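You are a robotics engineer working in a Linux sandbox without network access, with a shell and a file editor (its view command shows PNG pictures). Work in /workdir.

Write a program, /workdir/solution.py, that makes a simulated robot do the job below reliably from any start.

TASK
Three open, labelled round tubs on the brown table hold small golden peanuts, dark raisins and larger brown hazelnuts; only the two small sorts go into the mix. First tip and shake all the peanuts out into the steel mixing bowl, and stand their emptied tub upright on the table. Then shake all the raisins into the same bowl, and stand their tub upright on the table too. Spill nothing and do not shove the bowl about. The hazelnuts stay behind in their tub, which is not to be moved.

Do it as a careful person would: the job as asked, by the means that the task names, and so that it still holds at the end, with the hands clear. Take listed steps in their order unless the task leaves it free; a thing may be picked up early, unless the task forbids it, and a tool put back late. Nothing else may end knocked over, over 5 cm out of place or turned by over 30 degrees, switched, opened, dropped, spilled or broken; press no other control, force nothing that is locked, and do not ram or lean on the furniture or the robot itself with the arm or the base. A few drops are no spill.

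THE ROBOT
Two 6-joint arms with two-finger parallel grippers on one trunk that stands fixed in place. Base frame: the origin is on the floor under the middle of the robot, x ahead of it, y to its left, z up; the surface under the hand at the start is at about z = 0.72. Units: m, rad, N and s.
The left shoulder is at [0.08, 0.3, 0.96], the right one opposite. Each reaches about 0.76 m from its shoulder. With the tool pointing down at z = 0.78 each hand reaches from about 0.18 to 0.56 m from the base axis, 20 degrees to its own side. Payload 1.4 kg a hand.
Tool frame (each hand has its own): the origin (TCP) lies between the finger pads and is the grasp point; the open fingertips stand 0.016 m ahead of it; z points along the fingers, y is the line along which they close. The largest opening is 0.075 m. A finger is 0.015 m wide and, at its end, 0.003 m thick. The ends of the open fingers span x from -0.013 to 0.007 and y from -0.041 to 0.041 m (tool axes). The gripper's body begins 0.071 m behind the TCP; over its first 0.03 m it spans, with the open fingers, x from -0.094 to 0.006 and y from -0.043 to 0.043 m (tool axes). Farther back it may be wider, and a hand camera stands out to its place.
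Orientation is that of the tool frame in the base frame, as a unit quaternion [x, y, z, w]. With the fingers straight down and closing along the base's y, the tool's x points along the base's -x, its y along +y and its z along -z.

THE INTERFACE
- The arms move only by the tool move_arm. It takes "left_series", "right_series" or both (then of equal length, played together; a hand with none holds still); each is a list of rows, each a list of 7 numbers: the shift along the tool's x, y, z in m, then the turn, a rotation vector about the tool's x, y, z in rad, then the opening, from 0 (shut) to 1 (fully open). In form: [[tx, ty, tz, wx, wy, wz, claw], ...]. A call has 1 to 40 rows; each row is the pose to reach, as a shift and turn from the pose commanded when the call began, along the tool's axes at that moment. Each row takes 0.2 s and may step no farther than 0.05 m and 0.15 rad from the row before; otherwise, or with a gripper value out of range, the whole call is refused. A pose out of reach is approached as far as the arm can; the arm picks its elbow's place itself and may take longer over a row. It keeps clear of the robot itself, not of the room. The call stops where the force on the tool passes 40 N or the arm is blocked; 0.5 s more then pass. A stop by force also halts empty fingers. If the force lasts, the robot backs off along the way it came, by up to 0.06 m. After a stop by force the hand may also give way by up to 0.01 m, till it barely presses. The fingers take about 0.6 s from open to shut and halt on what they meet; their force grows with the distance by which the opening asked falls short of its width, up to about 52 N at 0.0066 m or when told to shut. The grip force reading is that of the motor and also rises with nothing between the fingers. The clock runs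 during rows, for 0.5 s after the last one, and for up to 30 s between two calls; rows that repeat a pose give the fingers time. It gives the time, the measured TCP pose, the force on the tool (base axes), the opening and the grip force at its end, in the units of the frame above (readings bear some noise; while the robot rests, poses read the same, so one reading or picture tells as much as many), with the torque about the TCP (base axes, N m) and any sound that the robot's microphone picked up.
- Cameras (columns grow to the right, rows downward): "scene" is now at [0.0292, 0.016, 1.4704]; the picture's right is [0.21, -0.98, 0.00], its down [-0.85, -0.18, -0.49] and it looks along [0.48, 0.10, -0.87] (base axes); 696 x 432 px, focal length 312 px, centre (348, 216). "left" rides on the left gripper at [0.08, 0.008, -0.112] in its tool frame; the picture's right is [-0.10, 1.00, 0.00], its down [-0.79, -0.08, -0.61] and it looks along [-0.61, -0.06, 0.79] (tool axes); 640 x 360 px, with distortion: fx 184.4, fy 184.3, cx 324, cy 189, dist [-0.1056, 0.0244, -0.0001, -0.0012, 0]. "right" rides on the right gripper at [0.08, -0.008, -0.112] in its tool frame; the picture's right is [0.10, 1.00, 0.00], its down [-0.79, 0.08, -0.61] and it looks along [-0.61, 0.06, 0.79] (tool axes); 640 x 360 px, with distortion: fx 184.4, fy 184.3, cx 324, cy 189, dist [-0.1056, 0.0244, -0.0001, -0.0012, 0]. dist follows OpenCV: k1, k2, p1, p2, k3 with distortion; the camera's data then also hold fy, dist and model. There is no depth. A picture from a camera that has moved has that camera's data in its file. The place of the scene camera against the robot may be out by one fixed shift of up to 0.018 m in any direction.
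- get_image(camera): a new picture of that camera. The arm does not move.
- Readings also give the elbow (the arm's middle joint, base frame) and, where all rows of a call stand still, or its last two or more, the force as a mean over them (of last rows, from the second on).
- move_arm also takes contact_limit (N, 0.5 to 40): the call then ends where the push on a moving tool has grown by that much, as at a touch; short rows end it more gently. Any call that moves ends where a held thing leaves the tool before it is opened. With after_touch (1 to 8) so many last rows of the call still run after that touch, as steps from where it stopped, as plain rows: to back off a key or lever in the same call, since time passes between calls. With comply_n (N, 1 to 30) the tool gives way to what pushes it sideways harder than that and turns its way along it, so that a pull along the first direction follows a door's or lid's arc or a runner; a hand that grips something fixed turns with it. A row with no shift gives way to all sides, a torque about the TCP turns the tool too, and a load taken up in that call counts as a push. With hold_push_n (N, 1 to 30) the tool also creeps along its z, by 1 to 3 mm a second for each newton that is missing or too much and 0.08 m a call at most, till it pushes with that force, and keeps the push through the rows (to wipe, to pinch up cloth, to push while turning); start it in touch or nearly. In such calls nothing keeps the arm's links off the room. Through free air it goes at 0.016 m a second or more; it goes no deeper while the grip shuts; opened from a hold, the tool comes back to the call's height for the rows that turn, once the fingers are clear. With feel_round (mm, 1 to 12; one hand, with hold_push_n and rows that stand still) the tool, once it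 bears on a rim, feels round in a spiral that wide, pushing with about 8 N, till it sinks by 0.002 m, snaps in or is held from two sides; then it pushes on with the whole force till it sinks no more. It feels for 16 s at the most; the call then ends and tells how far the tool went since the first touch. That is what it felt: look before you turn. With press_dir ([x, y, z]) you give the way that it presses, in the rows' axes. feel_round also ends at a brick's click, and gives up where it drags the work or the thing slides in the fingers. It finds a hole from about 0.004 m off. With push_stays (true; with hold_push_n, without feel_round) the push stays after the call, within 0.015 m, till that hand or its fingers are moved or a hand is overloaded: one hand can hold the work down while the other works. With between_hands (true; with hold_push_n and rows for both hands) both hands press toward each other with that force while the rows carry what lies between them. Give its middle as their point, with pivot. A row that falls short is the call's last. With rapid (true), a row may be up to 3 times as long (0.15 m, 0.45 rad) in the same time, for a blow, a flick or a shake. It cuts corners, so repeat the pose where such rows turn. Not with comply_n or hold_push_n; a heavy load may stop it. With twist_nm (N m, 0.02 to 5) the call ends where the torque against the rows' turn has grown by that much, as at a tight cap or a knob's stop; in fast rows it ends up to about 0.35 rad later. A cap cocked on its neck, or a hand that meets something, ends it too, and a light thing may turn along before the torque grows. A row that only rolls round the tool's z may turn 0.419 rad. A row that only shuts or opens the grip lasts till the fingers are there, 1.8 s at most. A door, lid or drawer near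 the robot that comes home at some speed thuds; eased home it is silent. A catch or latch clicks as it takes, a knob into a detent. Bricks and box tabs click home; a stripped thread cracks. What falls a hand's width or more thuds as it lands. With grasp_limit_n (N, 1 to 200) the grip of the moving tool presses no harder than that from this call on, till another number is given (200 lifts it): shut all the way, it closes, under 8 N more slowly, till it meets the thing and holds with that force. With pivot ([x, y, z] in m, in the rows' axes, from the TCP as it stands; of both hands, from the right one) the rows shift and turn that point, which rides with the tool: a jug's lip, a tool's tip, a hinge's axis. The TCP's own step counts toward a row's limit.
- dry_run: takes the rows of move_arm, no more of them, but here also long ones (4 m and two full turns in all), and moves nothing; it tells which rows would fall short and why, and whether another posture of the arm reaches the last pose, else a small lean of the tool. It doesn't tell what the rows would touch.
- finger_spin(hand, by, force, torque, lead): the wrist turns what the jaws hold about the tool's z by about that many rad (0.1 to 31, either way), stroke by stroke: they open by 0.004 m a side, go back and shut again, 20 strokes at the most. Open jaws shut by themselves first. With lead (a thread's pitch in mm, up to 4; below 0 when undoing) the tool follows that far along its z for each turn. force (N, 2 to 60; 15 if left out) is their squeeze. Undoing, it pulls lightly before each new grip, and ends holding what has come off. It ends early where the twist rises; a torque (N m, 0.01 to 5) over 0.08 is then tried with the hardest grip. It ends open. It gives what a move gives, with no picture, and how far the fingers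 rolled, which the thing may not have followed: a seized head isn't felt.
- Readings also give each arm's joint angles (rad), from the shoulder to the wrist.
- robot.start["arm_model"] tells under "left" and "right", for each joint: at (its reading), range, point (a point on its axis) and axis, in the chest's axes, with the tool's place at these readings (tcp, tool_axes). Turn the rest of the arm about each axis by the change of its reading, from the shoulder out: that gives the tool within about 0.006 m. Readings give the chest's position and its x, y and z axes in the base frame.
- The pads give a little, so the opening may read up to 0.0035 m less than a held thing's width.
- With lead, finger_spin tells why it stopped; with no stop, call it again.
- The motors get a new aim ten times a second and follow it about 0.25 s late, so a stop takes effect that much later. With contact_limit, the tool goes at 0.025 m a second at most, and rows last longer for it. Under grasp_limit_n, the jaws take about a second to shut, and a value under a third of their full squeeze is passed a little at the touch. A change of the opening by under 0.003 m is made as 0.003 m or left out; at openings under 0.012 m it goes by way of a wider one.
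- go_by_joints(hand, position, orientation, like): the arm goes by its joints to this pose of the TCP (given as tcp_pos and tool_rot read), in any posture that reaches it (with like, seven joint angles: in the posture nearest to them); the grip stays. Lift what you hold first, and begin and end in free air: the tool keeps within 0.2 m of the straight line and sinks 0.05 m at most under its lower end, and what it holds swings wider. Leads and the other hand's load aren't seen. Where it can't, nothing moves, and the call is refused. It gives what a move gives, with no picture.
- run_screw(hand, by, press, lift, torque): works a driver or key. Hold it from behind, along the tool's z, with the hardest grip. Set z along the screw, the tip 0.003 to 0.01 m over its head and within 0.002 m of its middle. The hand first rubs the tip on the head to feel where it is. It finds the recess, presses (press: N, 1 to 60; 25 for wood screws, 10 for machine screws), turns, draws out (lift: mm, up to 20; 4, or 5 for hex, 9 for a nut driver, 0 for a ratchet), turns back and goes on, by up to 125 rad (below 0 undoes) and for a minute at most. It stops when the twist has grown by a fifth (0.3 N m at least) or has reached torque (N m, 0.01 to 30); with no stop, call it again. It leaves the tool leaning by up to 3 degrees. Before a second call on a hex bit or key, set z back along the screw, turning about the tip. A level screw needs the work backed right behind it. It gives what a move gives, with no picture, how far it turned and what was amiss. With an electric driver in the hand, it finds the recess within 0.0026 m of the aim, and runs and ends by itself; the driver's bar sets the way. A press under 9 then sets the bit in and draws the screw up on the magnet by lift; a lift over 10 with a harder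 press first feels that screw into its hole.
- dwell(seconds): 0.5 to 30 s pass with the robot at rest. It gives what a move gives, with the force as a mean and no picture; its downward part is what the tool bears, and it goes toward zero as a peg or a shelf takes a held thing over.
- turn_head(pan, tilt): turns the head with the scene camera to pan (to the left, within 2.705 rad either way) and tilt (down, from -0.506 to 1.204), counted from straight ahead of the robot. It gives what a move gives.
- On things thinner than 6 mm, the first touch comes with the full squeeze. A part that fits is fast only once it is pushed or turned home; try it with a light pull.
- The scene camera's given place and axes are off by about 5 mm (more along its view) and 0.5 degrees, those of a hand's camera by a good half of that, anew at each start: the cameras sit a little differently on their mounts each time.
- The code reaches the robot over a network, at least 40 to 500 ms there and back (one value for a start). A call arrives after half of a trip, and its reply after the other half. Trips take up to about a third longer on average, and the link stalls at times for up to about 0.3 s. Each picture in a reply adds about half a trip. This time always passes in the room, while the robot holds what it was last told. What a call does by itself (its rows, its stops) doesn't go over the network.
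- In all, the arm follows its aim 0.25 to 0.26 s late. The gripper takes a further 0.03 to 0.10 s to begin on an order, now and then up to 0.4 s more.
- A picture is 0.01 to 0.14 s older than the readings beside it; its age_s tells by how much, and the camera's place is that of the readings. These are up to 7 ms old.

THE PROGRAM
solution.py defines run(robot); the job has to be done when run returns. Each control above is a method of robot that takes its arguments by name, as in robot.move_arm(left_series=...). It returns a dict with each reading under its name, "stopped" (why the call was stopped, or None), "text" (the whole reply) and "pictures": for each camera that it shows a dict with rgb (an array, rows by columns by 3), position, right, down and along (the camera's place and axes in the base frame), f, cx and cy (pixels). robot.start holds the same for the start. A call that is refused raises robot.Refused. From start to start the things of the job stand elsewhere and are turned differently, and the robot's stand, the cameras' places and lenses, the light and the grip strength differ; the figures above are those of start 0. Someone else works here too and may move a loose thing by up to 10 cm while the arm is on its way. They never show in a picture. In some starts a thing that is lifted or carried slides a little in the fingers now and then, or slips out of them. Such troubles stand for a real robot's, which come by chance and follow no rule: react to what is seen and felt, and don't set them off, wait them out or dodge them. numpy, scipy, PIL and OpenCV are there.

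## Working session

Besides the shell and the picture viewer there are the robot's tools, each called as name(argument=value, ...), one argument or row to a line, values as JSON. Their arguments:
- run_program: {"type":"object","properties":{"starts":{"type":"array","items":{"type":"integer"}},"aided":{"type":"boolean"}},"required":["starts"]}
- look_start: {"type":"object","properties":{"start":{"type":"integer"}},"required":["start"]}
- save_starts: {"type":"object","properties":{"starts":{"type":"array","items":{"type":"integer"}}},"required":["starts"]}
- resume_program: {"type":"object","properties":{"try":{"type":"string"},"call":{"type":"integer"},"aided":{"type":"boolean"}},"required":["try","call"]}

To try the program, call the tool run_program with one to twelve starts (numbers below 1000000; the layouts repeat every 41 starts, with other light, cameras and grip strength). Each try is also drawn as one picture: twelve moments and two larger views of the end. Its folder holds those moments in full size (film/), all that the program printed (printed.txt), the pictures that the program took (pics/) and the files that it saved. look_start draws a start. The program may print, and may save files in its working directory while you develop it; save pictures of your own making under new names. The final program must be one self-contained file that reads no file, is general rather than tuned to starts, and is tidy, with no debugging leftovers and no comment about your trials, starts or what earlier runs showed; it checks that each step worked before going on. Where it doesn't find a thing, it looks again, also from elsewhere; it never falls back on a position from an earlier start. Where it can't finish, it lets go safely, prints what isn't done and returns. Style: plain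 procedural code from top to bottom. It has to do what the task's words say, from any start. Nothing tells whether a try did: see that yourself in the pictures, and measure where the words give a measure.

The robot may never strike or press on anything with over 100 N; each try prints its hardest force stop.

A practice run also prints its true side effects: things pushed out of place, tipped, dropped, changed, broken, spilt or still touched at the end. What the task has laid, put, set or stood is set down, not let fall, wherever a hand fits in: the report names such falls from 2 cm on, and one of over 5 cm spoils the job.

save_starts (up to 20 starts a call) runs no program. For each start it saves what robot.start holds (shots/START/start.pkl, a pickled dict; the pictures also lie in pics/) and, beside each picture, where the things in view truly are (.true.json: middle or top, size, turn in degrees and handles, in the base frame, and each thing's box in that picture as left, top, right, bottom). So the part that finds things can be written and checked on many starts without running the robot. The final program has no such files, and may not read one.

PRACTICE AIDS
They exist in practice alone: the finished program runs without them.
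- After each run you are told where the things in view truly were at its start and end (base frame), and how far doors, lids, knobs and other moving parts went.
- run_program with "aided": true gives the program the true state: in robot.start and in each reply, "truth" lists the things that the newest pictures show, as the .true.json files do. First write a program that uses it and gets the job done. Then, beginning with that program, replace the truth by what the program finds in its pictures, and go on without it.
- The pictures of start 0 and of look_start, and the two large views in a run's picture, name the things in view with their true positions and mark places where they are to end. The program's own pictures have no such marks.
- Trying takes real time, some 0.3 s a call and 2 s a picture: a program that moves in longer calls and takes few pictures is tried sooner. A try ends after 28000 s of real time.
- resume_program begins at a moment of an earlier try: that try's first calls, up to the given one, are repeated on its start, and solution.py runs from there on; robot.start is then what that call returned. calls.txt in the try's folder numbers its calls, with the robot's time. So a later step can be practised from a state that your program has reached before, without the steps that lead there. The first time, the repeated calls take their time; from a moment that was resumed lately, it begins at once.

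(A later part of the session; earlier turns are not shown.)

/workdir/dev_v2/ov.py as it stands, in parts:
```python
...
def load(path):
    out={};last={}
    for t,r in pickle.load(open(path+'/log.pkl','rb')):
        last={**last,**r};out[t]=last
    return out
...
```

```bash
cd /workdir && cat dev/p_see.py; cat dev/p_dbg.py; cat dev/build.py
```

```text
# ---------------------------------------------------------------- seeing

EDGE_BINS = 12
UNSEEN = 0.2


def project(picture, points):
    """Pixel places of points given in the base frame; far outside the picture where they can't be seen."""
    d = points - picture["position"]
    depth = d @ picture["along"]
    x, y = (d @ picture[way] / np.maximum(depth, 1e-3) for way in ("right", "down"))
    r2 = x * x + y * y
    if "dist" in picture:
        k1, k2, p1, p2, k3 = picture["dist"]
        s = 1 + r2 * (k1 + r2 * (k2 + r2 * k3))
        x, y = x * s + 2 * p1 * x * y + p2 * (r2 + 2 * x * x), y * s + p1 * (r2 + 2 * y * y) + 2 * p2 * x * y
    uv = np.stack([picture["cx"] + picture["f"] * x, picture["cy"] + picture.get("fy", picture["f"]) * y], -1)
    return np.where(((depth > 0.01) & (r2 < 6))[..., None], uv, -5000.0)


def look_up(image, uv, outside=0.0, layer=None):
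    """Values of an image at pixel places."""
    u, v = np.rint(uv[..., 0]).astype(int), np.rint(uv[..., 1]).astype(int)
    inside = (u >= 0) & (v >= 0) & (u < image.shape[1]) & (v < image.shape[0])
    index = np.where(inside, v, 0), np.where(inside, u, 0)
    values = image[index] if layer is None else image[index + (layer,)]
    return np.where(inside if values.ndim == inside.ndim else inside[..., None], values, outside)


def region(picture, points, grow=0):
    """Mask of the convex outline of points."""
    mask = np.zeros(picture["rgb"].shape[:2], np.uint8)
    uv = project(picture, points)
    uv = uv[np.abs(uv).max(-1) < 4000]
    if len(uv) > 2:
        cv2.fillConvexPoly(mask, cv2.convexHull(np.rint(uv).astype(np.int32)), 1)
    return cv2.dilate(mask, np.ones((2 * grow + 1,) * 2, np.uint8)) > 0


def hand_mask(picture, pose, gap):
    """The part of a hand camera's picture that its own gripper fills."""
    parts = [[[x, y, z] for x in (-0.094, 0.008) for y in (-0.047, 0.047) for z in (-0.064, -0.09)],
             [[x, y, z] for x in (-0.07, -0.015) for y in (-0.03, 0.03) for z in (-0.08, -0.15)]]
    for s in (1, -1):
        inner = s * gap / 2
        parts.append([[0.005, inner, 0.016], [-0.008, inner + s * 0.003, 0.016], [0.006, inner, -0.06],
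                      [-0.08, inner, -0.055], [0.006, inner + s * 0.025, -0.06], [-0.06, inner + s * 0.04, -0.055]])
    return np.any([region(picture, pose[0] + np.array(part) @ pose[1].T, 3) for part in parts], 0)


def edge_maps(picture, median, hidden=None):
    """For each direction across an edge, how clearly each pixel lies on such an edge (0 to 1)."""
    rgb = cv2.medianBlur(picture["rgb"], median).astype(np.float32)
    r, g, b = np.moveaxis(np.log(cv2.GaussianBlur(rgb, (0, 0), 0.8) + 14), -1, 0)
    layers = np.stack([(r + g + 2 * b) / 4, 1.5 * (r - b)], -1)
    gx, gy = (cv2.Sobel(layers, cv2.CV_32F, i, 1 - i, scale=1 / 8) for i in (1, 0))
    maps = []
    for a in np.arange(EDGE_BINS) * np.pi / EDGE_BINS:
        across = np.linalg.norm(gx * np.cos(a) + gy * np.sin(a), axis=-1)
        along = np.linalg.norm(gy * np.cos(a) - gx * np.sin(a), axis=-1)
        edge = np.maximum(across - 1.5 * along, 0)
        maps.append(edge / (edge + 0.012 + 0.7 * cv2.GaussianBlur(across, (0, 0), 5)))
    maps = np.stack(maps, -1).astype(np.float32)
    if hidden is not None:
        maps[hidden] = UNSEEN
    return maps


def outline(shape, centre, axis, eye):
    """Points on the edges of a tub or bowl, a second point along the edge for each, and their weights."""
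    top, foot, height = (BOWL_R, BOWL_FOOT_R, BOWL_H) if shape == "bowl" else (TUB_R, TUB_FOOT_R, TUB_H)
    centre, axis = np.broadcast_arrays(centre, axis)
    to_eye = eye - centre
    rise = (to_eye * axis).sum(-1, keepdims=True)
    level = to_eye - rise * axis
    u = unit(level)
    v = np.cross(axis, u)

    def on_wall(angle, down):
        radius = top + (foot - top) * down
        return (centre[..., None, :] - (height * down)[..., None] * axis[..., None, :]
                + radius[..., None] * (np.cos(angle)[..., None] * u[..., None, :]
                                       + np.sin(angle)[..., None] * v[..., None, :]))

    zero = np.zeros(centre.shape[:-1] + (1,))
    if shape == "bowl":
        angle = zero + np.linspace(-np.pi, np.pi, 72, endpoint=False)
        return on_wall(angle, 0 * angle), on_wall(angle + 0.05, 0 * angle)
    graze = np.arccos(np.clip((top + rise * (top - foot) / height) / np.linalg.norm(level, axis=-1, keepdims=True),
                              -1, 0.95))
    side = np.linspace(0.06, 0.94, 12)
    angle = np.concatenate([zero + np.linspace(-np.pi, np.pi, 36, endpoint=False),
                            graze * np.linspace(-0.95, 0.95, 16), graze + 0 * side, 0 * side - graze], -1)
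    down = zero + np.concatenate([np.zeros(36), np.ones(16), side, side])
    curved = np.arange(76) < 52
    return on_wall(angle, down), on_wall(angle + 0.05 * curved, down + 0.05 * ~curved)


def edge_score(picture, maps, shape, centre, axis):
    points, further = outline(shape, centre, axis, picture["position"])
    uv = project(picture, points)
    step = project(picture, further) - uv
    across = np.rint(np.arctan2(step[..., 0], -step[..., 1]) * EDGE_BINS / np.pi).astype(int) % EDGE_BINS
    return look_up(maps, uv, UNSEEN, across).mean(-1)


def widen(maps, pixels):
    if pixels == 0:
        return maps
    wide = cv2.dilate(maps, np.ones((pixels + 1 | 1,) * 2, np.uint8))
    return cv2.GaussianBlur(wide, (0, 0), pixels / 2)


def fit(picture, maps, shape, centre, axis, shift, lean):
    """The middle of the rim, the axis and the score of the best match near a guess.

    shift (m, one number or x, y, z) and lean (rad, one number or across and toward the camera) say
    how far off the guess may be.
    """
    rng = np.random.default_rng(0)
    sideways = unit(np.cross(axis, picture["position"] - centre))
    shift, lean = shift * np.ones(3), lean * np.ones(2)
    leaning = lean[:, None] * [sideways, np.cross(axis, sideways)]

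    def scores(x, maps):
        axes = unit(axis + x[:, 3:] @ leaning)
        centres = centre + x[:, :3] * shift + (axes - axis) * (TUB_H / 2 if shape == "tub" else 0)
        return centres, axes, edge_score(picture, maps, shape, centres, axes) - 0.004 * (x * x).sum(1)

    x = rng.normal(size=(5000, 5))
    for pixels, keep in ((8, 160), (6, 80), (4, 40), (3, 24), (2, 12), (1, 8), (0, 6), (0, 3), (0, 1)):
        centres, axes, score = scores(x, widen(maps, pixels))
        best = np.argsort(-score)[:keep]
        depth = np.linalg.norm(centre - picture["position"])
        size = (pixels + 0.7) * 0.6 * depth / picture["f"]
        spread = np.minimum(np.concatenate([size / shift, 1.5 * size / TUB_H / lean]), 0.5)
        children = np.repeat(x[best], 1400 // keep, 0)
        noise = rng.normal(size=children.shape) * spread * rng.uniform(0.2, 1, (len(children), 1))
        noise[:, :3] += (rng.normal(size=(len(children), 1)) * unit(centre - picture["position"])
                         * np.minimum(2 * size / shift, 0.5))
        x = np.concatenate([x[best], children + noise])
    return centres[best[0]], axes[best[0]], score[best[0]]


def search(picture, maps, shape, count):
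    """The best matches of a standing tub or bowl anywhere in reach: (score, x and y), best first."""
    z = BOWL_Z if shape == "bowl" else TUB_Z
    grid = np.stack(np.meshgrid(np.arange(0.1, 0.95, 0.008), np.arange(-0.75, 0.75, 0.008), indexing="ij"), -1)
    scores = edge_score(picture, widen(maps, 2), shape, at_height(grid, z), UP).astype(np.float32)
    tops = np.argwhere(scores == cv2.dilate(scores, np.ones((9, 9), np.uint8)))
    steps = np.stack(np.meshgrid(*[np.linspace(-0.012, 0.012, 13)] * 2, np.linspace(-0.02, 0.02, 5)), -1).reshape(-1, 3)
    sharp, matches = widen(maps, 1), []
    for top in tops[np.argsort(-scores[tuple(tops.T)])[:count]]:
        centre = at_height(grid[tuple(top)], z)
        ray = picture["position"] - centre
        fine = edge_score(picture, sharp, shape, centre + steps * [1, 1, 0] + steps[:, 2:] * ray / ray[2], UP)
        matches.append((fine.max(), centre[:2] + steps[fine.argmax(), :2]))
    return sorted(matches, key=lambda match: -match[0])


def mismatch(picture, xy):
    """How unlike a tub of each sort, or an empty one, the thing standing at xy looks. None if it is no tub."""
    centre = at_height(xy, TUB_Z)
    body = region(picture, centre + TUB_POINTS * [0.9, 0.9, 1])
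    mouth = region(picture, centre + ring(0.045, 0, 12))
    around = region(picture, centre + TUB_POINTS, 4) & ~region(picture, centre + TUB_POINTS, 1)
    heap = region(picture, centre + np.concatenate([ring(0.04, -0.083, 12), ring(0.042, -0.06, 12)]))
    middle = region(picture, centre + ring(0.036, -0.065, 12))
    if min(middle.sum(), mouth.sum(), around.sum(), (body & ~heap).sum()) < 20:
        return None
    rgb = picture["rgb"] + 1.0
    blue = rgb[..., 2]
    if (np.median(blue[body]) < 1.6 * np.percentile(blue[around], 30)
            or np.percentile(blue[mouth], 20) > 1.7 * np.percentile(blue[body], 15)):
        return None
    # The milky wall serves as the white against which the contents' colour is judged.
    wall = np.median(rgb[body & ~heap], 0)
    rgb /= wall
    warmth = rgb[..., 0] - rgb[..., 2]
    r, g, b = rgb[heap & (warmth >= np.percentile(warmth[heap], 70))].mean(0)
    gold, yellow = r - b, (g - b) / max(r - b, 0.01)
    light = np.percentile(cv2.GaussianBlur(rgb[..., 1], (0, 0), 0.8)[middle], 10)
    tinted = (wall[0] / wall[2] - 1.22) / 0.08
    faults = {"peanuts": [(0.55 - gold) / 0.08, (0.6 - yellow) / 0.025],
              "hazelnuts": [(0.33 - gold) / 0.05, (yellow - 0.53) / 0.025],
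              "raisins": [(gold - 0.12) / 0.06, (light - 0.72) / 0.07, tinted],
              "empty": [(gold - 0.08) / 0.06, (0.82 - light) / 0.07, tinted]}
    return {kind: np.maximum(values, 0).sum() for kind, values in faults.items()}


def find_things(picture, names, places, poured, hidden=None):
    """Where a picture shows the bowl and the tubs in names: x and y by name, for those that it does show.

    places holds where things last stood, and poured the names of the tubs that may be empty.
    """
    maps = edge_maps(picture, 3, hidden)
    score, bowl = search(picture, maps, "bowl", 5)[0]
    found = {"bowl": bowl} if score > 0.63 else {}
    tubs, costs = [], []
    for score, xy in search(picture, maps, "tub", 20):
        if any(np.linalg.norm(xy - other) < 0.09 for other in tubs) or (found and np.linalg.norm(xy - bowl) < 0.13):
            continue
        unlike = mismatch(picture, xy)
        if unlike:
            tubs.append(xy)
            costs.append([min(unlike[name], unlike["empty"] if name in poured else np.inf)
                          + max(0.66 - score, 0) / 0.06
                          + (min(10 * np.linalg.norm(xy - places[name]), 2) - 0.7 if name in places else 0)
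                          for name in names])
    costs = np.array(costs + [[2.2] * len(names)] * len(names))
    for i, j in zip(*linear_sum_assignment(costs)):
        if i < len(tubs):
            found[names[j]] = tubs[i]
    return found


def bare_spots(picture, world, name):
    """Places where the table is seen to be free for the tub called name: x, y and a cost for each."""
    step = 0.005
    grid = np.stack(np.meshgrid(np.arange(0.05, 1.0, step), np.arange(-0.85, 0.85, step), indexing="ij"), -1)
    uv = project(picture, at_height(grid, TABLE_Z))
    colour = np.log(look_up(cv2.medianBlur(picture["rgb"], 5), uv, 255.0) + 8)
    covered = {other: look_up(region(picture, at_height(xy, 0) + (
        np.concatenate([ring(BOWL_R, BOWL_Z, 16), ring(BOWL_FOOT_R, TABLE_Z, 16)]) if other == "bowl"
        else TUB_POINTS + UP * TUB_Z), 3), uv) > 0 for other, xy in world.items()}
    known = np.any(list(covered.values()), 0)
    near = np.any([np.linalg.norm(grid - xy, axis=-1) < 0.13 for xy in world.values()], 0)
    off = colour - np.median(colour[near & ~known], 0)
    bare = (np.abs(off.mean(-1)) < 0.35) & (np.abs(off[..., 0] - off[..., 2]) < 0.3)
    bare |= covered[name] & (np.linalg.norm(grid - world[name], axis=-1) < 0.085)

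    def share(mask, radius):
        disc = cv2.getStructuringElement(cv2.MORPH_ELLIPSE, (2 * round(radius / step) + 1,) * 2).astype(np.float32)
        return cv2.filter2D(mask.astype(np.float32), -1, disc / disc.sum(), borderType=cv2.BORDER_CONSTANT)

    _, parts = cv2.connectedComponents((share(bare | known, 0.075) > 0.92).astype(np.uint8))
    joined = np.isin(parts, parts[known]) & (parts > 0)
    doubt, far_doubt = 1 - share(bare, 0.075), 1 - share(bare | known, 0.13)
    free = (joined & (doubt < 0.08) & (far_doubt < 0.3)) | (np.linalg.norm(grid - world[name], axis=-1) < 0.012)
    spots = np.concatenate([grid, np.minimum(25 * doubt + 2 * far_doubt, 2.5)[..., None]], -1)
    return spots[::3, ::3][free[::3, ::3]]


ATEXIT = []


def note(bot, tag, reply=None, **more):
    r = bot["reading"]
    entry = {"tag": tag, "reading": {k: v for k, v in r.items() if k not in ("pictures", "arm_model")}, **more}
    if reply:
        entry.update(picture=reply["pictures"][more["camera"]], truth=reply.get("truth"))
    elif r.get("stopped"):
        print("  STOPPED", r["t"], str(r["stopped"])[:70])
    bot["log"].append(entry)


_run = run


def run(robot):
    import pickle
    try:
        _run(robot)
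    finally:
        pickle.dump(ATEXIT[-1]["log"], open("log.pkl", "wb"))
import sys,re
s=''.join(open(f'/workdir/dev/p_{n}.py').read() for n in ('head','plan','see','do'))
if 'final' in sys.argv:
    s=''.join(l for l in s.splitlines(True) if not l.rstrip().endswith('#DBG'))
else:
    s+=open('/workdir/dev/p_dbg.py').read()
open('/workdir/solution.py','w').write(s)
```

```bash
cd /workdir && cat dev/t_plan.py; cat dev/rv.py; time python3 dev/t_plan.py 0
```

```text
exec(open('dev/p_head.py').read()+open('dev/p_plan.py').read())
import sys,time,json
sys.path.insert(0,'dev')
from kin import truth
def spots_true(s):
    th=[t for c in ('scene','left','right') for t in json.load(open(f'/workdir/shots/{s}/pics/000_{c}.true.json'))['things']]
    T=[t for t in th if t['name']=='brown table'][0]
    g=np.stack(np.meshgrid(np.arange(.2,.85,.02),np.arange(-.7,.7,.02)),-1).reshape(-1,2)
    def loc(t,key): return (g-t[key][:2])@turn(2,t['yaw']*DEG)[:2,:2]
    ok=(np.abs(loc(T,'top'))<np.array(T['size'])/2-.08).all(1)
    for t in th:
        if 'centre' in t and 'size' in t and not t['name'].startswith(('tub of','steel')):
            t.setdefault('yaw',0)
            ok&=np.linalg.norm(np.maximum(np.abs(loc(t,'centre'))-np.array(t['size'][:2])/2,0),axis=1)>.075
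    return np.c_[g[ok],np.zeros(ok.sum())]
def minclear(hand,pose,things):
    q,room,c,r=arm_balls(hand,*pose);return clearance(hand,c,r,things),room
seed=int(sys.argv[1]);rng=np.random.default_rng(seed)
for s in (map(int,sys.argv[2].split(',')) if len(sys.argv)>2 else range(31)):
    w=truth(s);o=f'{s:2d}';t=time.time();spots=spots_true(s)
    if seed:
        while 1:
            k=rng.choice(['peanuts','raisins','bowl']);a=rng.uniform(0,7);n=w[k]+rng.uniform(.04,.1)*np.array([np.cos(a),np.sin(a)])
            if all(np.linalg.norm(n-t_[:2])>t_[2]+(.1 if k=='bowl' else .053)+.01 for t_ in obstacles(w,k)) and min(np.linalg.norm(n-shoulder(h)[:2])-.02 for h in SIDE)<.75 and n[0]>.21: break
        w[k]=n;o+=f' {k[:4]} {n.round(2)}'
    for name in ('peanuts','raisins'):
      for rep in range(2):
        tab=pour_table(w,name)
        b=plan_pick(tab,w,name)
        o+=f" | {name[:3]} "
        if not b: o+='FAIL';break
        hand=b['hand'];hold=flip(pinch(b['side'],b['slant']));low=pick_pose(b,w[name])
        cl,room=minclear(hand,low,obstacles(w,name))
        o+=f"{b['cost']:.1f} {hand[0]}{b['side']:+d} sl{b['slant']/DEG:.0f} tip{b['tip']/DEG:.0f} cl{cl*1000:.0f} rm{room:.2f}"
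        pours=plan_pours(hand,hold,w,name) if b['slant']>40*DEG else []
        if pours:
            p,R,_=pour_poses(pours[0][1],hold,w['bowl']);high=p[0],R[0];o+=f" tilt{np.arccos(pours[0][1][-1][2,2])/DEG:.0f}"
        else: high=low[0]+UP*.135+unit((shoulder(hand)-low[0])*[1,1,0])*.05,low[1];o+=' RELOC'
        pl=plan_place(hand,high,hold,w,name,spots,name if not pours else 'raisins' if name=='peanuts' else None)
        if not pl:o+=' NOPLACE';break
        o+=f" pl{pl['cost']:.1f} {(pl['xy']-w[name]).round(2)}";w[name]=pl['xy']
        if pours:break
    print(o,f'{time.time()-t:.0f}s',flush=True)
exec(open('/workdir/dev/p_head.py').read()+open('/workdir/dev/p_plan.py').read()+open('/workdir/dev/p_see.py').read())
import sys,time,pickle,glob
sys.path.insert(0,'/workdir/dev')
from mont import mont,lab
np.set_printoptions(precision=3,suppress=True,linewidth=200)
def L(run): return pickle.load(open(f'/workdir/runs/{run}/log.pkl','rb'))
def pose(e,h): return np.array(e['reading'][h+'_tcp_pos']),Rotation.from_quat(e['reading'][h+'_tool_rot']).as_matrix()
def draw(im,pic,shape,c,a,col):
    for u in project(pic,outline(shape,c,a,pic['position'])[0]):
        if abs(u).max()<2000: cv2.circle(im,(int(round(u[0])),int(round(u[1]))),1,col,-1)
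def nearest(e,c):
    T=[t for t in e.get('truth') or [] if t['name'].startswith('tub of')]
    return min(T,key=lambda t:np.linalg.norm(t['centre']-c)) if T else None
def view(e,label=''):
    im=lab(e['picture']['rgb'],label+e['tag'])
    if 'seen' in e:
        draw(im,e['picture'],'tub',*e['guess'][:2],(0,0,255));draw(im,e['picture'],'tub',*e['seen'][:2],(0,255,0))
        cv2.putText(im,f"{e['seen'][2]:.2f}",(200,20),0,.6,(0,255,255),2)
    return im
def text(run):
    for e in L(run):
        r=e['reading']
        if 'goal' in e:
            h=e['hand'];p,R=pose(e,h)
            print(f"{r['t']:6.1f} {e['tag']} {h[0]} dp{((p-e['goal'][0])*1000).round().astype(int)} dR{(rotvec(R@e['goal'][1].T)/DEG).round().astype(int)} F{np.round(r[h+'_ft_force']).astype(int)} gap {r[h+'_finger_gap']} {r[h+'_gripper_force']} {r['stopped'] or ''}")
        elif e['camera']!='scene':
            h=e['camera'];p,R=pose(e,h);o=f"       == {e['tag']}"
            if 'seen' in e:
                c,a,s=e['seen'];o+=f" s{s:.2f} inhand {(R.T@(c-p)*1000).round().astype(int)} ax {(R.T@a).round(2)} dguess {((c-e['guess'][0])*1000).round().astype(int)}"
            else: c,a=p,UP
            t=nearest(e,c-a*.044)
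            if t:o+=f" true {t['name'][7:10]} tilt {t['tilt']} z{t['foot_top_z']}"+(f" err {((c-a*.044-t['centre'])*1000).round().astype(int)} seen tilt {np.arccos(a[2])/DEG:.0f}" if 'seen' in e else '')
            print(o)
if __name__=='__main__':
    if len(sys.argv)==2:text(sys.argv[1])
    else:
        tags=sys.argv[2].split(',');cam=sys.argv[3] if len(sys.argv)>3 else 'hand'
        ims=[view(e,r.split('start')[1]+' ') for r in sys.argv[1].split(',') for e in L(r) if 'picture' in e and e['tag'] in tags and (e['camera']=='scene')==(cam=='scene')]
        mont(ims,'/workdir/dev/m0.png',int(sys.argv[4]) if len(sys.argv)>4 else 4,float(sys.argv[5]) if len(sys.argv)>5 else .65)
 0 | pea 1.5 l-1 sl54 tip0 cl48 rm0.48 tilt126 pl4.8 [-0.07 -0.01] | rai 4.4 l-1 sl54 tip42 cl21 rm0.17 tilt126 pl0.9 [-0.26  0.39] 8s
 1 | pea 1.4 l+1 sl54 tip0 cl130 rm0.50 tilt126 pl2.5 [-0.02  0.03] | rai 2.1 l+1 sl54 tip8 cl23 rm0.40 tilt126 pl0.8 [-0.05 -0.12] 8s
 2 | pea 1.4 l+1 sl54 tip0 cl100 rm0.68 tilt126 pl1.9 [-0.01 -0.  ] | rai 1.6 l-1 sl54 tip8 cl73 rm0.43 tilt126 pl0.5 [-0.04 -0.01] 8s
 3 | pea 1.4 r+1 sl54 tip0 cl44 rm0.66 tilt126 pl4.3 [-0.01 -0.02] | rai 4.0 l-1 sl54 tip42 cl24 rm0.22 tilt126 pl0.7 [-0.09  0.07] 9s
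 4 | pea 1.6 l+1 sl54 tip8 cl81 rm0.39 tilt126 pl3.3 [-0.04  0.01] | rai 2.9 l-1 sl54 tip30 cl33 rm0.26 tilt126 pl0.8 [-0.19  0.33] 9s
 5 | pea 3.9 l+1 sl54 tip42 cl36 rm0.23 tilt126 pl3.7 [-0.15 -0.03] | rai 3.0 l-1 sl54 tip30 cl38 rm0.26 tilt126 pl0.8 [-0.2  0.3] 8s
 6 | pea 1.4 l+1 sl54 tip0 cl58 rm0.65 tilt126 pl1.9 [-0.01 -0.01] | rai 1.5 l-1 sl54 tip0 cl53 rm0.52 tilt126 pl0.6 [-0.11  0.02] 8s
 7 | pea 1.5 l-1 sl54 tip8 cl46 rm0.45 tilt126 pl2.5 [-0.03  0.01] | rai 2.1 l-1 sl54 tip8 cl25 rm0.41 tilt126 pl0.7 [-0.13  0.24] 8s
 8 | pea 5.2 r+1 sl54 tip48 cl42 rm0.12 tilt126 pl2.4 [-0.13 -0.1 ] | rai 1.9 l-1 sl54 tip8 cl32 rm0.35 tilt126 pl0.6 [-0.01  0.06] 8s
 9 | pea 1.4 l-1 sl54 tip0 cl57 rm1.06 tilt126 pl2.4 [-0.05 -0.05] | rai 2.0 l+1 sl54 tip16 cl50 rm0.36 tilt126 pl0.5 [-0.05 -0.02] 8s
10 | pea 1.4 l+1 sl54 tip0 cl97 rm0.76 tilt126 pl2.6 [-0.    0.01] | rai 2.4 l-1 sl54 tip24 cl40 rm0.32 tilt126 pl0.5 [-0.11 -0.01] 9s
11 | pea 1.5 r-1 sl54 tip0 cl59 rm0.58 tilt126 pl2.8 [ 0.   -0.01] | rai 2.3 l-1 sl54 tip24 cl39 rm0.32 tilt126 pl0.6 [-0.08  0.01] 8s
12 | pea 5.8 r-1 sl54 tip24 cl156 rm0.41 RELOC pl1.9 [-0.17  0.05] | pea 1.4 l+1 sl54 tip0 cl43 rm0.60 tilt126 pl8.2 [0. 0.] | rai 7.9 l+1 sl49 tip36 cl7 rm0.21 tilt120 pl0.8 [-0.19  0.33] 16s
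13 | pea 2.0 l+1 sl54 tip16 cl47 rm0.34 tilt126 pl2.4 [-0.1  -0.03] | rai 1.9 l-1 sl54 tip16 cl41 rm0.39 tilt126 pl0.8 [-0.14  0.34] 8s
14 | pea 1.8 l+1 sl54 tip16 cl86 rm0.39 tilt126 pl6.0 [-0.11 -0.02] | rai 5.6 l+1 sl54 tip48 cl29 rm0.10 tilt126 pl0.7 [-0.13  0.03] 7s
15 | pea 1.5 r-1 sl54 tip0 cl42 rm0.88 tilt126 pl2.3 [-0.04 -0.09] | rai 1.8 l+1 sl54 tip8 cl37 rm0.37 tilt126 pl0.6 [-0.01  0.02] 9s
16 | pea 1.8 r-1 sl54 tip8 cl30 rm0.32 tilt126 pl1.8 [ 0.03 -0.02] | rai 1.4 r-1 sl54 tip0 cl89 rm1.00 tilt126 pl0.4 [-0.02 -0.02] 9s
17 | pea 1.4 l-1 sl54 tip0 cl69 rm0.67 tilt126 pl1.9 [-0.01 -0.  ] | rai 1.5 l-1 sl54 tip8 cl49 rm0.50 tilt126 pl0.5 [-0.03  0.04] 9s
18 | pea 1.4 r-1 sl54 tip0 cl108 rm0.90 tilt126 pl2.9 [ 0.   -0.03] | rai 2.6 r-1 sl54 tip30 cl61 rm0.31 tilt126 pl0.8 [-0.18 -0.29] 9s
19 | pea 2.7 l-1 sl54 tip30 cl112 rm0.29 tilt126 pl4.8 [-0.08  0.07] | rai 4.3 l+1 sl54 tip36 cl18 rm0.20 tilt126 pl0.9 [-0.14  0.34] 9s
20 | pea 1.5 l+1 sl54 tip0 cl151 rm0.58 tilt126 pl2.2 [-0.  0.] | rai 1.9 l+1 sl54 tip16 cl32 rm0.54 tilt126 pl0.6 [-0.05 -0.11] 9s
21 | pea 1.6 r+1 sl54 tip0 cl85 rm1.03 tilt120 pl2.3 [-0. -0.] | rai 1.9 l-1 sl54 tip16 cl41 rm0.43 tilt126 pl0.7 [-0.13  0.29] 8s
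22 | pea 3.1 l-1 sl54 tip30 cl22 rm0.36 tilt126 pl4.1 [-0.12 -0.06] | rai 3.4 l-1 sl54 tip16 cl20 rm0.28 tilt126 pl0.9 [-0.15  0.33] 8s
23 | pea 1.8 r+1 sl54 tip0 cl138 rm0.98 tilt120 pl2.0 [-0.01 -0.01] | rai 1.7 l-1 sl54 tip16 cl54 rm0.43 tilt126 pl0.8 [-0.13 -0.07] 8s
24 | pea 10.4 l+1 sl44 tip48 cl5 rm0.13 tilt120 pl4.1 [-0.28  0.3 ] | rai 3.1 l-1 sl54 tip36 cl30 rm0.31 tilt126 pl0.8 [-0.15  0.33] 8s
25 | pea 1.5 r-1 sl54 tip0 cl54 rm0.68 tilt126 pl3.1 [-0.01 -0.01] | rai 2.7 l+1 sl54 tip30 cl28 rm0.31 tilt126 pl0.6 [-0.11 -0.  ] 6s
26 | pea 8.2 l-1 sl49 tip48 cl19 rm0.21 RELOC pl2.0 [-0.19  0.11] | pea 1.4 r-1 sl54 tip0 cl44 rm0.67 tilt126 pl8.2 [-0.02  0.02] | rai 7.9 l-1 sl0 tip42 cl22 rm0.28 RELOC pl2.2 [-0.38  0.06] | rai 1.4 r-1 sl54 tip0 cl54 rm0.66 tilt126 pl0.2 [0. 0.] 21s
27 | pea 1.6 l-1 sl54 tip8 cl102 rm0.41 tilt126 pl2.6 [-0.03  0.05] | rai 2.1 l+1 sl54 tip8 cl26 rm0.41 tilt126 pl0.8 [-0.11  0.29] 7s
28 | pea 2.6 r-1 sl54 tip0 cl202 rm1.06 tilt120 pl2.2 [-0.02  0.  ] | rai 1.8 l-1 sl54 tip16 cl37 rm0.45 tilt126 pl0.8 [-0.13  0.31] 6s
29 | pea 1.5 l+1 sl54 tip0 cl125 rm0.76 tilt126 pl1.8 [0.   0.01] | rai 1.6 l+1 sl54 tip8 cl43 rm0.50 tilt126 pl0.5 [-0.02 -0.04] 7s
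30 | pea 1.5 r+1 sl54 tip0 cl44 rm0.74 tilt126 pl4.0 [-0.06 -0.06] | rai 3.6 l-1 sl54 tip42 cl34 rm0.26 tilt126 pl0.7 [-0.08  0.08] 6s
real	4m29.282s
user	4m19.620s
sys	0m2.749s
```

```bash
cd /workdir && cat dev/e7.py; cat dev/e6.py | head -60; cat dev/exp.py; cat runs/015_start24/printed.txt | head -80; cat dev/t_depth.py
```

```text
def run(robot):
    import pickle
    np.set_printoptions(precision=3,suppress=True,linewidth=200)
    hand='left'
    bot={"robot":robot,"reading":robot.start,"gap":{"left":.064,"right":0.075},"log":[]}
    log=[]
    def shot(tag):
        g=robot.get_image(camera=hand)
        rd={k:v for k,v in g.items() if k not in('pictures',)}
        log.append({'tag':tag,'camera':hand,'reading':{**bot['reading'],**rd,'pictures':None,'arm_model':None},'picture':g['pictures'][hand],'truth':g['truth']})
        print(tag,g.get('t'),pose_of(bot,hand)[0],g.get('left_tcp_pos'),g['pictures'][hand]['position'],g['pictures'][hand]['age_s'])
    pick={'side':1,'slant':44*DEG,'tip':42*DEG,'heading':48*DEG}
    look,hover=approach(pick_pose(pick,np.array([.772,.041]),.79))
    swing_to(bot,hand,raised(look,.08));swing_to(bot,hand,look);aim=look
    def go(goal,tag):
        nonlocal aim
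        path=in_steps([aim,goal],.015,.08)
        bot['reading']=robot.move_arm(left_series=[[*map(float,aim[1].T@(p-aim[0])),*map(float,rotvec(aim[1].T@R)),.85] for p,R in path]);aim=goal
        shot(tag+'0');shot(tag+'0b')
        for i in (1,2):
            bot['reading']=robot.dwell(seconds=.7*i);shot(tag+str(i))
    robot.dwell(seconds=1);shot('look')
    go(hover,'hover');go(look,'back')
    near=(hover[0]+[-.035,.012,.012],look[1]);go(near,'near')
    pickle.dump(log,open('log.pkl','wb'))
def run(robot):
    np.set_printoptions(precision=3,suppress=True,linewidth=200)
    hand='left'
    bot={"robot":robot,"reading":robot.start,"gap":{"left":.075,"right":0.075},"log":[]}
    R=on_tub(np.array([.7,.3]),20*DEG,pinch(1,50*DEG,20*DEG))[1]
    def at(el,z):
        xs=np.arange(.3,.85,.0002);P=np.stack([xs,.3+0*xs,z+0*xs],-1)
        q=posture(hand,P,np.broadcast_to(R,(len(xs),3,3)))[0]
        return P[np.argmin(abs(q[:,2]-el)+(q[:,2]<.25))],R
    out=open('out.txt','w')
    def show():
        r=bot['reading'];m=pose_of(bot,hand);qc=posture(hand,*aim)[0];j=np.array(r['left_joint angles'])[[1,3,4]]
        d=((m[0]-aim[0])*1000).round().astype(int)
        return f"[{d[0]},{d[2]}|{','.join(map(str,((j-qc[1:4])*1000).round().astype(int)))}]"+(' STOP' if r['stopped'] else '')
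    def wait(tag):
        o=[show()]
        for s in (.5,.5,1,2,4):
            bot['reading']=robot.dwell(seconds=s);o.append(show())
        print(tag.ljust(10),*o,file=out,flush=True)
    def jo(p,tag):
        nonlocal aim
        aim=p;swing_to(bot,hand,aim);wait(tag)
    aim=None;jo(at(1.0,.95),'joints')
    def go(path,tag):
        nonlocal aim
        rows=[[*aim[1].T@(p-aim[0]),0,0,0,1] for p,_ in path]
        bot['reading']=robot.move_arm(left_series=np.array(rows).tolist());aim=path[-1];st=bot['reading']['stopped'];wait(tag)
        if st: jo(aim,'resync')
    for n in (3,25):
        for e0,e1 in((1.0,.5),(.5,1.0)):
            go([at(e,.95) for e in np.linspace(e0,e1,n+1)[1:]],f'n{n} {e1}')
    jo(at(.5,.95),'j .5');jo(at(1.,.95),'j 1.');jo(at(.5,.95),'j .5')
    for z0,z1 in((.95,.89),(.89,.92),(.92,.91),(.91,.95)):
        go([at(.5,z) for z in np.linspace(z0,z1,6)[1:]],f'z {z1}')
    jo(at(.5,.89),'j z.89');jo(at(.5,.9),'j z.90')
    jo(at(1.6,.95),'j 1.6')
    for z0,z1 in((.95,.89),(.89,.92),(.92,.91),(.91,.95)):
        go([at(1.6,z) for z in np.linspace(z0,z1,6)[1:]],f'z {z1}')
    go([at(e,.95) for e in np.linspace(1.6,1.1,6)[1:]],f'n5 1.1')
    go([at(e,.95) for e in np.linspace(1.1,1.6,6)[1:]],f'n5 1.6')
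import sys
s=''.join(open(f'/workdir/dev/p_{n}.py').read() for n in('head','plan','see','do'))
s+='\ndef note(*a,**k):pass\n'+open(f'/workdir/dev/{sys.argv[1]}.py').read()
open('/workdir/solution.py','w').write(s)
look None [0.633 0.051 0.881] None [ 0.533 -0.029  0.925] 0.026
hover0 None [0.742 0.073 0.828] None [ 0.634 -0.012  0.839] 0.025
hover0b None [0.742 0.073 0.828] None [ 0.633 -0.012  0.836] 0.045
hover1 None [0.742 0.073 0.826] None [ 0.633 -0.011  0.836] 0.029
hover2 None [0.742 0.073 0.825] None [ 0.633 -0.011  0.836] 0.043
back0 None [0.631 0.058 0.851] None [ 0.537 -0.026  0.906] 0.053
back0b None [0.631 0.058 0.851] None [ 0.537 -0.026  0.906] 0.049
back1 None [0.631 0.058 0.851] None [ 0.537 -0.026  0.906] 0.033
back2 None [0.631 0.058 0.851] None [ 0.537 -0.026  0.906] 0.033
near0 None [0.68  0.081 0.83 ] None [ 0.585 -0.002  0.884] 0.026
near0b None [0.68  0.081 0.83 ] None [ 0.586 -0.002  0.88 ] 0.046
near1 None [0.676 0.082 0.813] None [ 0.584 -0.002  0.872] 0.03
near2 None [0.681 0.08  0.824] None [ 0.587 -0.003  0.88 ] 0.03
exec(open('/workdir/dev/rv.py').read().split("if __name__")[0])
rows=[]
for r in sorted(glob.glob('/workdir/runs/'+sys.argv[1]+'_start*')):
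    r=r.split('/')[-1];cur=None
    for e in L(r):
        if 'seen' not in e:continue
        h=e['camera'];p,R=pose(e,h);c,a,s=e['seen'];d=(c-p)@a*1000
        if e['tag']=='in':cur=[np.arcsin(abs(R[2,1]))/DEG-4.5,r[2:],f'in {(c-p)[2]*1000:.0f}'];rows.append(cur)
        elif cur and e['tag'] in('lift','half','down'):
            cur.append(f"{e['tag']} {d:.0f} sl{np.arctan2(-(R.T@a)[0],-(R.T@a)[2])/DEG:.0f} g{e['reading'][h+'_finger_gap']*1000:.1f}")
for c in sorted(rows):print(f'tip {c[0]:3.0f}',' | '.join(c[1:]))
```

```bash
cd /workdir && python3 - <<'E'
import pickle,glob,collections
c=collections.Counter()
for f in glob.glob('runs/*/log.pkl'):
    try: L=pickle.load(open(f,'rb'))
    except Exception as e: continue
    for e in L:
        if not isinstance(e,dict) or 'reading' not in e: continue
        r=e['reading']
        if 'goal' in e:
            if r.get('stopped'): c['S '+str(r['stopped'])[:300]]+=1
            for k in r:
                if not k.startswith(('left_','right_','chest','head')) and k not in('t','stopped','text','truth'): c['K '+k+' : '+str(r[k])[:200]]+=1
for k,v in c.most_common(40):print(v,k)
E
python3 dev/rv.py 011_start0 | head -90
```

```text
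76 K left joints allow a turn about the tool's z of : [1.745, -2.269]
75 K right joints allow a turn about the tool's z of : [2.269, -1.92]
56 K left joints allow a turn about the tool's z of : [2.269, -1.745]
53 K left joints allow a turn about the tool's z of : [2.094, -2.094]
48 K stops so far : 3
43 K left joints allow a turn about the tool's z of : [1.047, -2.967]
41 K left joints allow a turn about the tool's z of : [2.443, -1.745]
37 K left joints allow a turn about the tool's z of : [2.967, -1.047]
36 K left joints allow a turn about the tool's z of : [2.269, -1.92]
36 K stops so far : 1, the hardest at 40 N
35 K left joints allow a turn about the tool's z of : [2.094, -1.92]
35 K left joints allow a turn about the tool's z of : [0.873, -3.142]
34 K left joints allow a turn about the tool's z of : [1.571, -2.443]
32 K right joints allow a turn about the tool's z of : [2.094, -2.094]
30 K left joints allow a turn about the tool's z of : [1.396, -2.618]
29 K left joints allow a turn about the tool's z of : [1.222, -2.967]
29 K left joints allow a turn about the tool's z of : [1.92, -2.269]
25 K left joints allow a turn about the tool's z of : [2.793, -1.222]
25 K right joints allow a turn about the tool's z of : [1.745, -2.269]
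24 K right joints allow a turn about the tool's z of : [2.094, -1.92]
23 K right joints allow a turn about the tool's z of : [2.269, -1.745]
23 K left joints allow a turn about the tool's z of : [2.443, -1.571]
22 K left joints allow a turn about the tool's z of : [4.014, -0.175]
21 K left joints allow a turn about the tool's z of : [1.047, -3.142]
20 K left joints allow a turn about the tool's z of : [3.142, -1.047]
20 K stops so far : 1
19 K left joints allow a turn about the tool's z of : [2.618, -1.396]
19 K left joints allow a turn about the tool's z of : [1.047, 0.0]
19 K stops so far : 2
18 K left joints allow a turn about the tool's z of : [0.349, -0.873]
17 K left joints allow a turn about the tool's z of : [3.316, -0.873]
17 K stops so far : 8
16 K left joints allow a turn about the tool's z of : [0.0, -4.189]
16 K right joints allow a turn about the tool's z of : [3.84, -0.349]
15 K left joints allow a turn about the tool's z of : [1.222, -2.793]
14 K left joints allow a turn about the tool's z of : [3.142, -0.873]
13 K right joints allow a turn about the tool's z of : [1.571, -2.443]
13 K right joints allow a turn about the tool's z of : [1.92, -2.094]
13 K right joints allow a turn about the tool's z of : [2.967, -1.047]
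13 K right joints allow a turn about the tool's z of : [2.793, -1.396]
   1.2 move l dp[-1  0 -6] dR[0 1 0] F[-1  0 -3] gap 0.0749 0.0 
   2.6 joints l dp[0 1 0] dR[0 1 0] F[1 0 4] gap 0.0749 0.1 
   3.8 move r dp[-1  0 -7] dR[0 1 0] F[-1  0 -3] gap 0.0749 0.1 
   5.3 joints r dp[0 0 1] dR[0 0 0] F[1 0 2] gap 0.0749 0.1 
  11.8 joints l dp[-2 -1  2] dR[0 0 0] F[-5  4 -1] gap 0.0749 0.1 
  13.4 move l dp[ 0 -1  7] dR[0 0 0] F[0 0 2] gap 0.064 0.0 
       == look s0.62 inhand [-19  56 118] ax [-0.53  0.05 -0.85] dguess [-1 10  4] true pea tilt 0 z[0.72, 0.808] err [5 0 4] seen tilt 1
  18.9 move l dp[ 0  6 -8] dR[1 1 0] F[-5  4  1] gap 0.064 0.1 
  19.9 move l dp[ 0  0 -3] dR[0 0 0] F[-1  1 -1] gap 0.064 0.0 
       == hover s0.39 inhand [34 43 22] ax [-0.81  0.07 -0.59] dguess [ 3 -5 -3] true pea tilt 0 z[0.72, 0.808] err [ 8 -4  1] seen tilt 0
  22.3 move l dp[ 1 -2  4] dR[0 0 0] F[0 2 0] gap 0.064 0.1 
  23.2 move l dp[ 1 -2  3] dR[0 0 0] F[1 0 0] gap 0.064 0.0 
  24.0 move l dp[ 2 -2  2] dR[-1 -1  0] F[-4  3  2] gap 0.064 0.0 
  24.9 move l dp[ 1 -1  0] dR[0 0 0] F[-3  4  2] gap 0.064 0.0 
       == in s0.37 inhand [-12  44 -21] ax [-0.81  0.04 -0.58] dguess [-4 -3  2] true pea tilt 0 z[0.72, 0.808] err [ 6 -7  3] seen tilt 2
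  30.7 move l dp[ 0  1 -1] dR[0 0 0] F[-2  1  2] gap 0.0122 52.6 
       == shut true pea tilt 1 z[0.72, 0.809]
  32.3 move l dp[ -5   5 -25] dR[2 2 0] F[ 5 -5 -4] gap 0.012 51.7 
  33.5 move l dp[-7  5 -9] dR[1 2 0] F[ 8 -6 -4] gap 0.012 51.9 
  34.5 move l dp[-4  3 -5] dR[1 1 0] F[ 3 -1 -4] gap 0.012 51.7 
       == lift s0.39 inhand [-14  51 -21] ax [-0.8   0.08 -0.59] dguess [1 1 3] true pea tilt 2 z[0.739, 0.832] err [ 8 -6  5] seen tilt 1
  37.9 move l dp[-5  2  2] dR[ 0 -1  0] F[ 1  0 -5] gap 0.012 52.3 
  42.2 move l dp[ 3 -9 15] dR[-3 -2 -1] F[-7  7 -2] gap 0.0101 51.8 
  47.7 move l dp[ 0  4 -8] dR[2 1 0] F[ 4 -3 -2] gap 0.0078 51.7 
       == half s0.53 inhand [-12  51 -22] ax [-0.68  0.06 -0.73] dguess [-3  1  1] true pea tilt 39 z[0.842, 0.998] err [0 5 0] seen tilt 35
  56.0 move l dp[ 4 -4 10] dR[-2 -2  1] F[-6 -1  2] gap 0.0075 51.7 
       == tipped true pea tilt 118 z[0.843, 1.013]
  57.1 move l dp[ 1  4 -4] dR[-1  1  0] F[ 1  0 -2] gap 0.0075 51.8 
  60.7 move l dp[ 0  0 -2] dR[0 0 0] F[ 7  2 -4] gap 0.0073 51.6 
       == shaken true pea tilt 118 z[0.84, 1.007]
  67.0 move l dp[-1 -1 11] dR[-1 -1  0] F[0 0 1] gap 0.0057 52.0 
       == back s0.32 inhand [-17  53  -9] ax [-0.71  0.07 -0.7 ] dguess [10 11 -4] true pea tilt 13 z[0.871, 0.989] err [6 6 0] seen tilt 9
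  77.2 move l dp[-1  0 -4] dR[1 0 0] F[-9  7 -3] gap 0.0057 51.9 
  79.0 move l dp[0 0 4] dR[1 0 0] F[ 1 -1  2] gap 0.0057 52.0 
       == down s0.40 inhand [-17  54  -9] ax [-0.7   0.08 -0.71] dguess [4 4 0] true pea tilt 4 z[0.761, 0.858] err [11 -5 -2] seen tilt 0
  81.4 move l dp[1 0 1] dR[-1  0  0] F[ 0 -2  1] gap 0.0057 52.0 
  82.6 move l dp[1 0 0] dR[0 0 0] F[ 1 -1  2] gap 0.0057 52.2 
       == lower true pea tilt 4 z[0.729, 0.827]
  83.9 move l dp[0 0 0] dR[0 0 0] F[-1  0  2] gap 0.0055 52.1 
       == lower true pea tilt 4 z[0.721, 0.819]
  85.3 move l dp[ 2 -2  5] dR[-1 -1  0] F[-4  3  2] gap 0.0055 51.7 
       == lower true pea tilt 5 z[0.718, 0.817]
  90.2 move l dp[0 0 1] dR[0 0 0] F[ 2 -1  0] gap 0.0642 0.2 
       == open true pea tilt 0 z[0.72, 0.808]
  93.2 move l dp[ -2   2 -20] dR[2 2 0] F[-4  4 -3] gap 0.0642 0.0 
       == left true pea tilt 0 z[0.72, 0.808]
  94.8 move l dp[ 2  1 13] dR[-1 -1  0] F[-10   9  -5] gap 0.0642 0.0 
  96.6 joints l dp[0 1 1] dR[0 0 0] F[3 0 4] gap 0.0642 0.0 
 103.8 joints l dp[-2 -1  2] dR[0 0 0] F[-11   3  -3] gap 0.0642 0.1 
 105.4 move l dp[-2  2 -1] dR[0 1 0] F[-6  2  1] gap 0.0642 0.0 
       == look s0.60 inhand [ -3  60 142] ax [-0.43  0.54 -0.72] dguess [-12  -7   3] true rai tilt 0 z[0.72, 0.808] err [ 4 -1  3] seen tilt 0
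 112.3 move l dp[5 2 7] dR[ 1 -1  0] F[-15   7   3] gap 0.0642 0.0 
 113.1 move l dp[ 0 -1  0] dR[0 0 0] F[-7  3  2] gap 0.0642 0.1 
       == hover s0.37 inhand [46 15 25] ax [-0.65  0.65 -0.39] dguess [ 2 -5 -1] true rai tilt 0 z[0.72, 0.808] err [ 5 -3  2] seen tilt 3
 115.8 move l dp[-1  1 -3] dR[0 1 0] F[-5  3  2] gap 0.0642 0.1 
       == in s0.35 inhand [ 3 58 -5] ax [-0.64  0.61 -0.47] dguess [-2 -3  3] true rai tilt 0 z[0.72, 0.808] err [ 6 -9  5] seen tilt 2
 122.5 move l dp[-1 -2 -2] dR[0 0 0] F[-7  3  2] gap 0.0101 52.3 
       == shut true rai tilt 34 z[0.713, 0.849]
 124.0 move l dp[ -7   2 -27] dR[1 3 0] F[10 -4 -5] gap 0.0101 52.1 
 125.2 move l dp[-3  1 -4] dR[0 1 0] F[11 -3 -4] gap 0.0101 52.2 
       == lift s0.35 inhand [-12  51 -20] ax [-0.78  0.09 -0.62] dguess [1 1 2] true rai tilt 33 z[0.736, 0.873] err [ 5 -6  7] seen tilt 34
 128.7 move l dp[-4  1 -1] dR[0 0 0] F[ 3 -1 -4] gap 0.0101 52.5 
 133.9 move l dp[ 3 -2 12] dR[-1 -3 -1] F[-1  3 -2] gap 0.0099 52.1 
 139.0 move l dp[-2  1 -9] dR[2 1 0] F[ 8 -4  1] gap 0.0099 52.2 
       == half s0.52 inhand [-12  53 -19] ax [-0.78  0.1  -0.62] dguess [-1  3 -2] true rai tilt 45 z[0.841, 1.009] err [ 2  5 -3] seen tilt 44
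 147.1 move l dp[ 3 -4  9] dR[-2 -1  0] F[-5 -2  2] gap 0.0096 52.3 
       == tipped true rai tilt 122 z[0.843, 1.016]
 148.0 move l dp[ 0  4 -6] dR[-1  0  0] F[-2 -2 -2] gap 0.0096 51.9 
 151.6 move l dp[ 1  1 -1] dR[0 0 0] F[ 6  2 -3] gap 0.0096 52.4 
       == shaken true rai tilt 121 z[0.839, 1.013]
 158.1 move l dp[-2 -1  8] dR[-1 -1  0] F[-4  4 -2] gap 0.0094 52.1 
       == back s0.33 inhand [-12  52 -20] ax [-0.77  0.08 -0.63] dguess [-2  2  0] true rai tilt 2 z[0.881, 0.973] err [0 5 4] seen tilt 1
 163.7 move l dp[ 0 -3  3] dR[1 0 0] F[-9 -2 -1] gap 0.0094 51.8 
 165.5 move l dp[4 1 6] dR[0 0 0] F[0 0 3] gap 0.0094 52.3 
       == down s0.40 inhand [-12  52 -21] ax [-0.77  0.08 -0.63] dguess [-2  2  1] true rai tilt 1 z[0.764, 0.855] err [3 6 1] seen tilt 1
 167.9 move l dp[1 0 0] dR[0 0 0] F[ 0 -1  3] gap 0.0094 52.2 
 169.1 move l dp[-2  0 -2] dR[0 0 0] F[ 2 -1  1] gap 0.0094 52.0 
       == lower true rai tilt 2 z[0.727, 0.82]
 170.6 move l dp[-1 -1  0] dR[0 0 0] F[-1  0  4] gap 0.0094 51.6 
       == lower true rai tilt 2 z[0.719, 0.812]
 171.9 move l dp[3 2 7] dR[ 1 -1  0] F[-2  0  4] gap 0.0094 52.2 
       == lower true rai tilt 1 z[0.719, 0.811]
 176.2 move l dp[-1 -1 -5] dR[0 0 0] F[-1  0  1] gap 0.0642 0.1 
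       == open true rai tilt 0 z[0.72, 0.808]
 179.3 move l dp[ -3   3 -10] dR[0 1 0] F[ 3  1 -1] gap 0.0642 0.1 
       == left true rai tilt 0 z[0.72, 0.808]
 180.9 move l dp[ 0  0 -2] dR[0 0 0] F[-5  1 -4] gap 0.0642 0.1 
 182.3 joints l dp[0 1 0] dR[0 0 0] F[3 1 4] gap 0.0642 0.1 
```

```bash
cd /workdir && python3 - <<'E'
import pickle,glob,collections,re
c=collections.Counter()
for f in glob.glob('runs/*/log.pkl'):
    try: L=pickle.load(open(f,'rb'))
    except Exception as e: continue
    for e in L:
        if not isinstance(e,dict) or 'reading' not in e: continue
        r=e['reading']
        if 'goal' in e:
            if r.get('stopped'): c['S '+re.sub(r'[-\d.]+','#',str(r['stopped']))[:300]]+=1
            for k in r:
                if not k.startswith(('left_','right_','chest','head')) and k not in('t','stopped','text','truth','stops so far') and 'allow' not in k: c['K '+re.sub(r'[-\d.]+','#',k+' : '+str(r[k]))[:260]]+=1
for k,v in c.most_common(20):print(v,k)
E
```

```text
35 K left hand out of reach, approached as far as the arm can : row # (row #: the arm is stretched; short by # m and # rad)
16 K left hand out of reach, approached as far as the arm can : row # (row #: joint # at its end (# is at the shoulder); short by # m and # rad)
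11 K left hand out of reach, approached as far as the arm can : row # (row #: the arm can't take that pose from this posture; short by # m and # rad)
10 S stopped in row # (left hand): the arm was blocked; the commanded pose is now the measured one
10 K stopped in row # (left hand) : the arm was blocked; the commanded pose is now the measured one
7 K right hand out of reach, approached as far as the arm can : row # (row #: joint # at its end (# is at the shoulder); short by # m and # rad)
5 K left hand out of reach, approached as far as the arm can : row # (row #: the arm would meet the robot's body; short by # m and # rad)
5 K right hand out of reach, approached as far as the arm can : row # (row #: the arm would meet the robot's body; short by # m and # rad)
5 K right hand out of reach, approached as far as the arm can : row # (row #: the arm can't take that pose from this posture; short by # m and # rad)
3 S stopped in row # (left hand): the held thing left the tool; the commanded pose is now the measured one
3 K stopped in row # (left hand) : the held thing left the tool; the commanded pose is now the measured one
1 K right hand out of reach, approached as far as the arm can : row # (row #: the arm is stretched; short by # m and # rad)
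1 S stopped in row # (left hand): the force on the tool passed its limit at # N (the readings are from after the stop); the commanded pose is now the measured one
1 K stopped in row # (left hand) : the force on the tool passed its limit at # N (the readings are from after the stop); the commanded pose is now the measured one
1 K the left wrist leant on something, up to # N : 
1 S stopped in row # (left hand): the arm was blocked (hand on something outside); the commanded pose is now the measured one
1 K stopped in row # (left hand) : the arm was blocked (hand on something outside); the commanded pose is now the measured one
```

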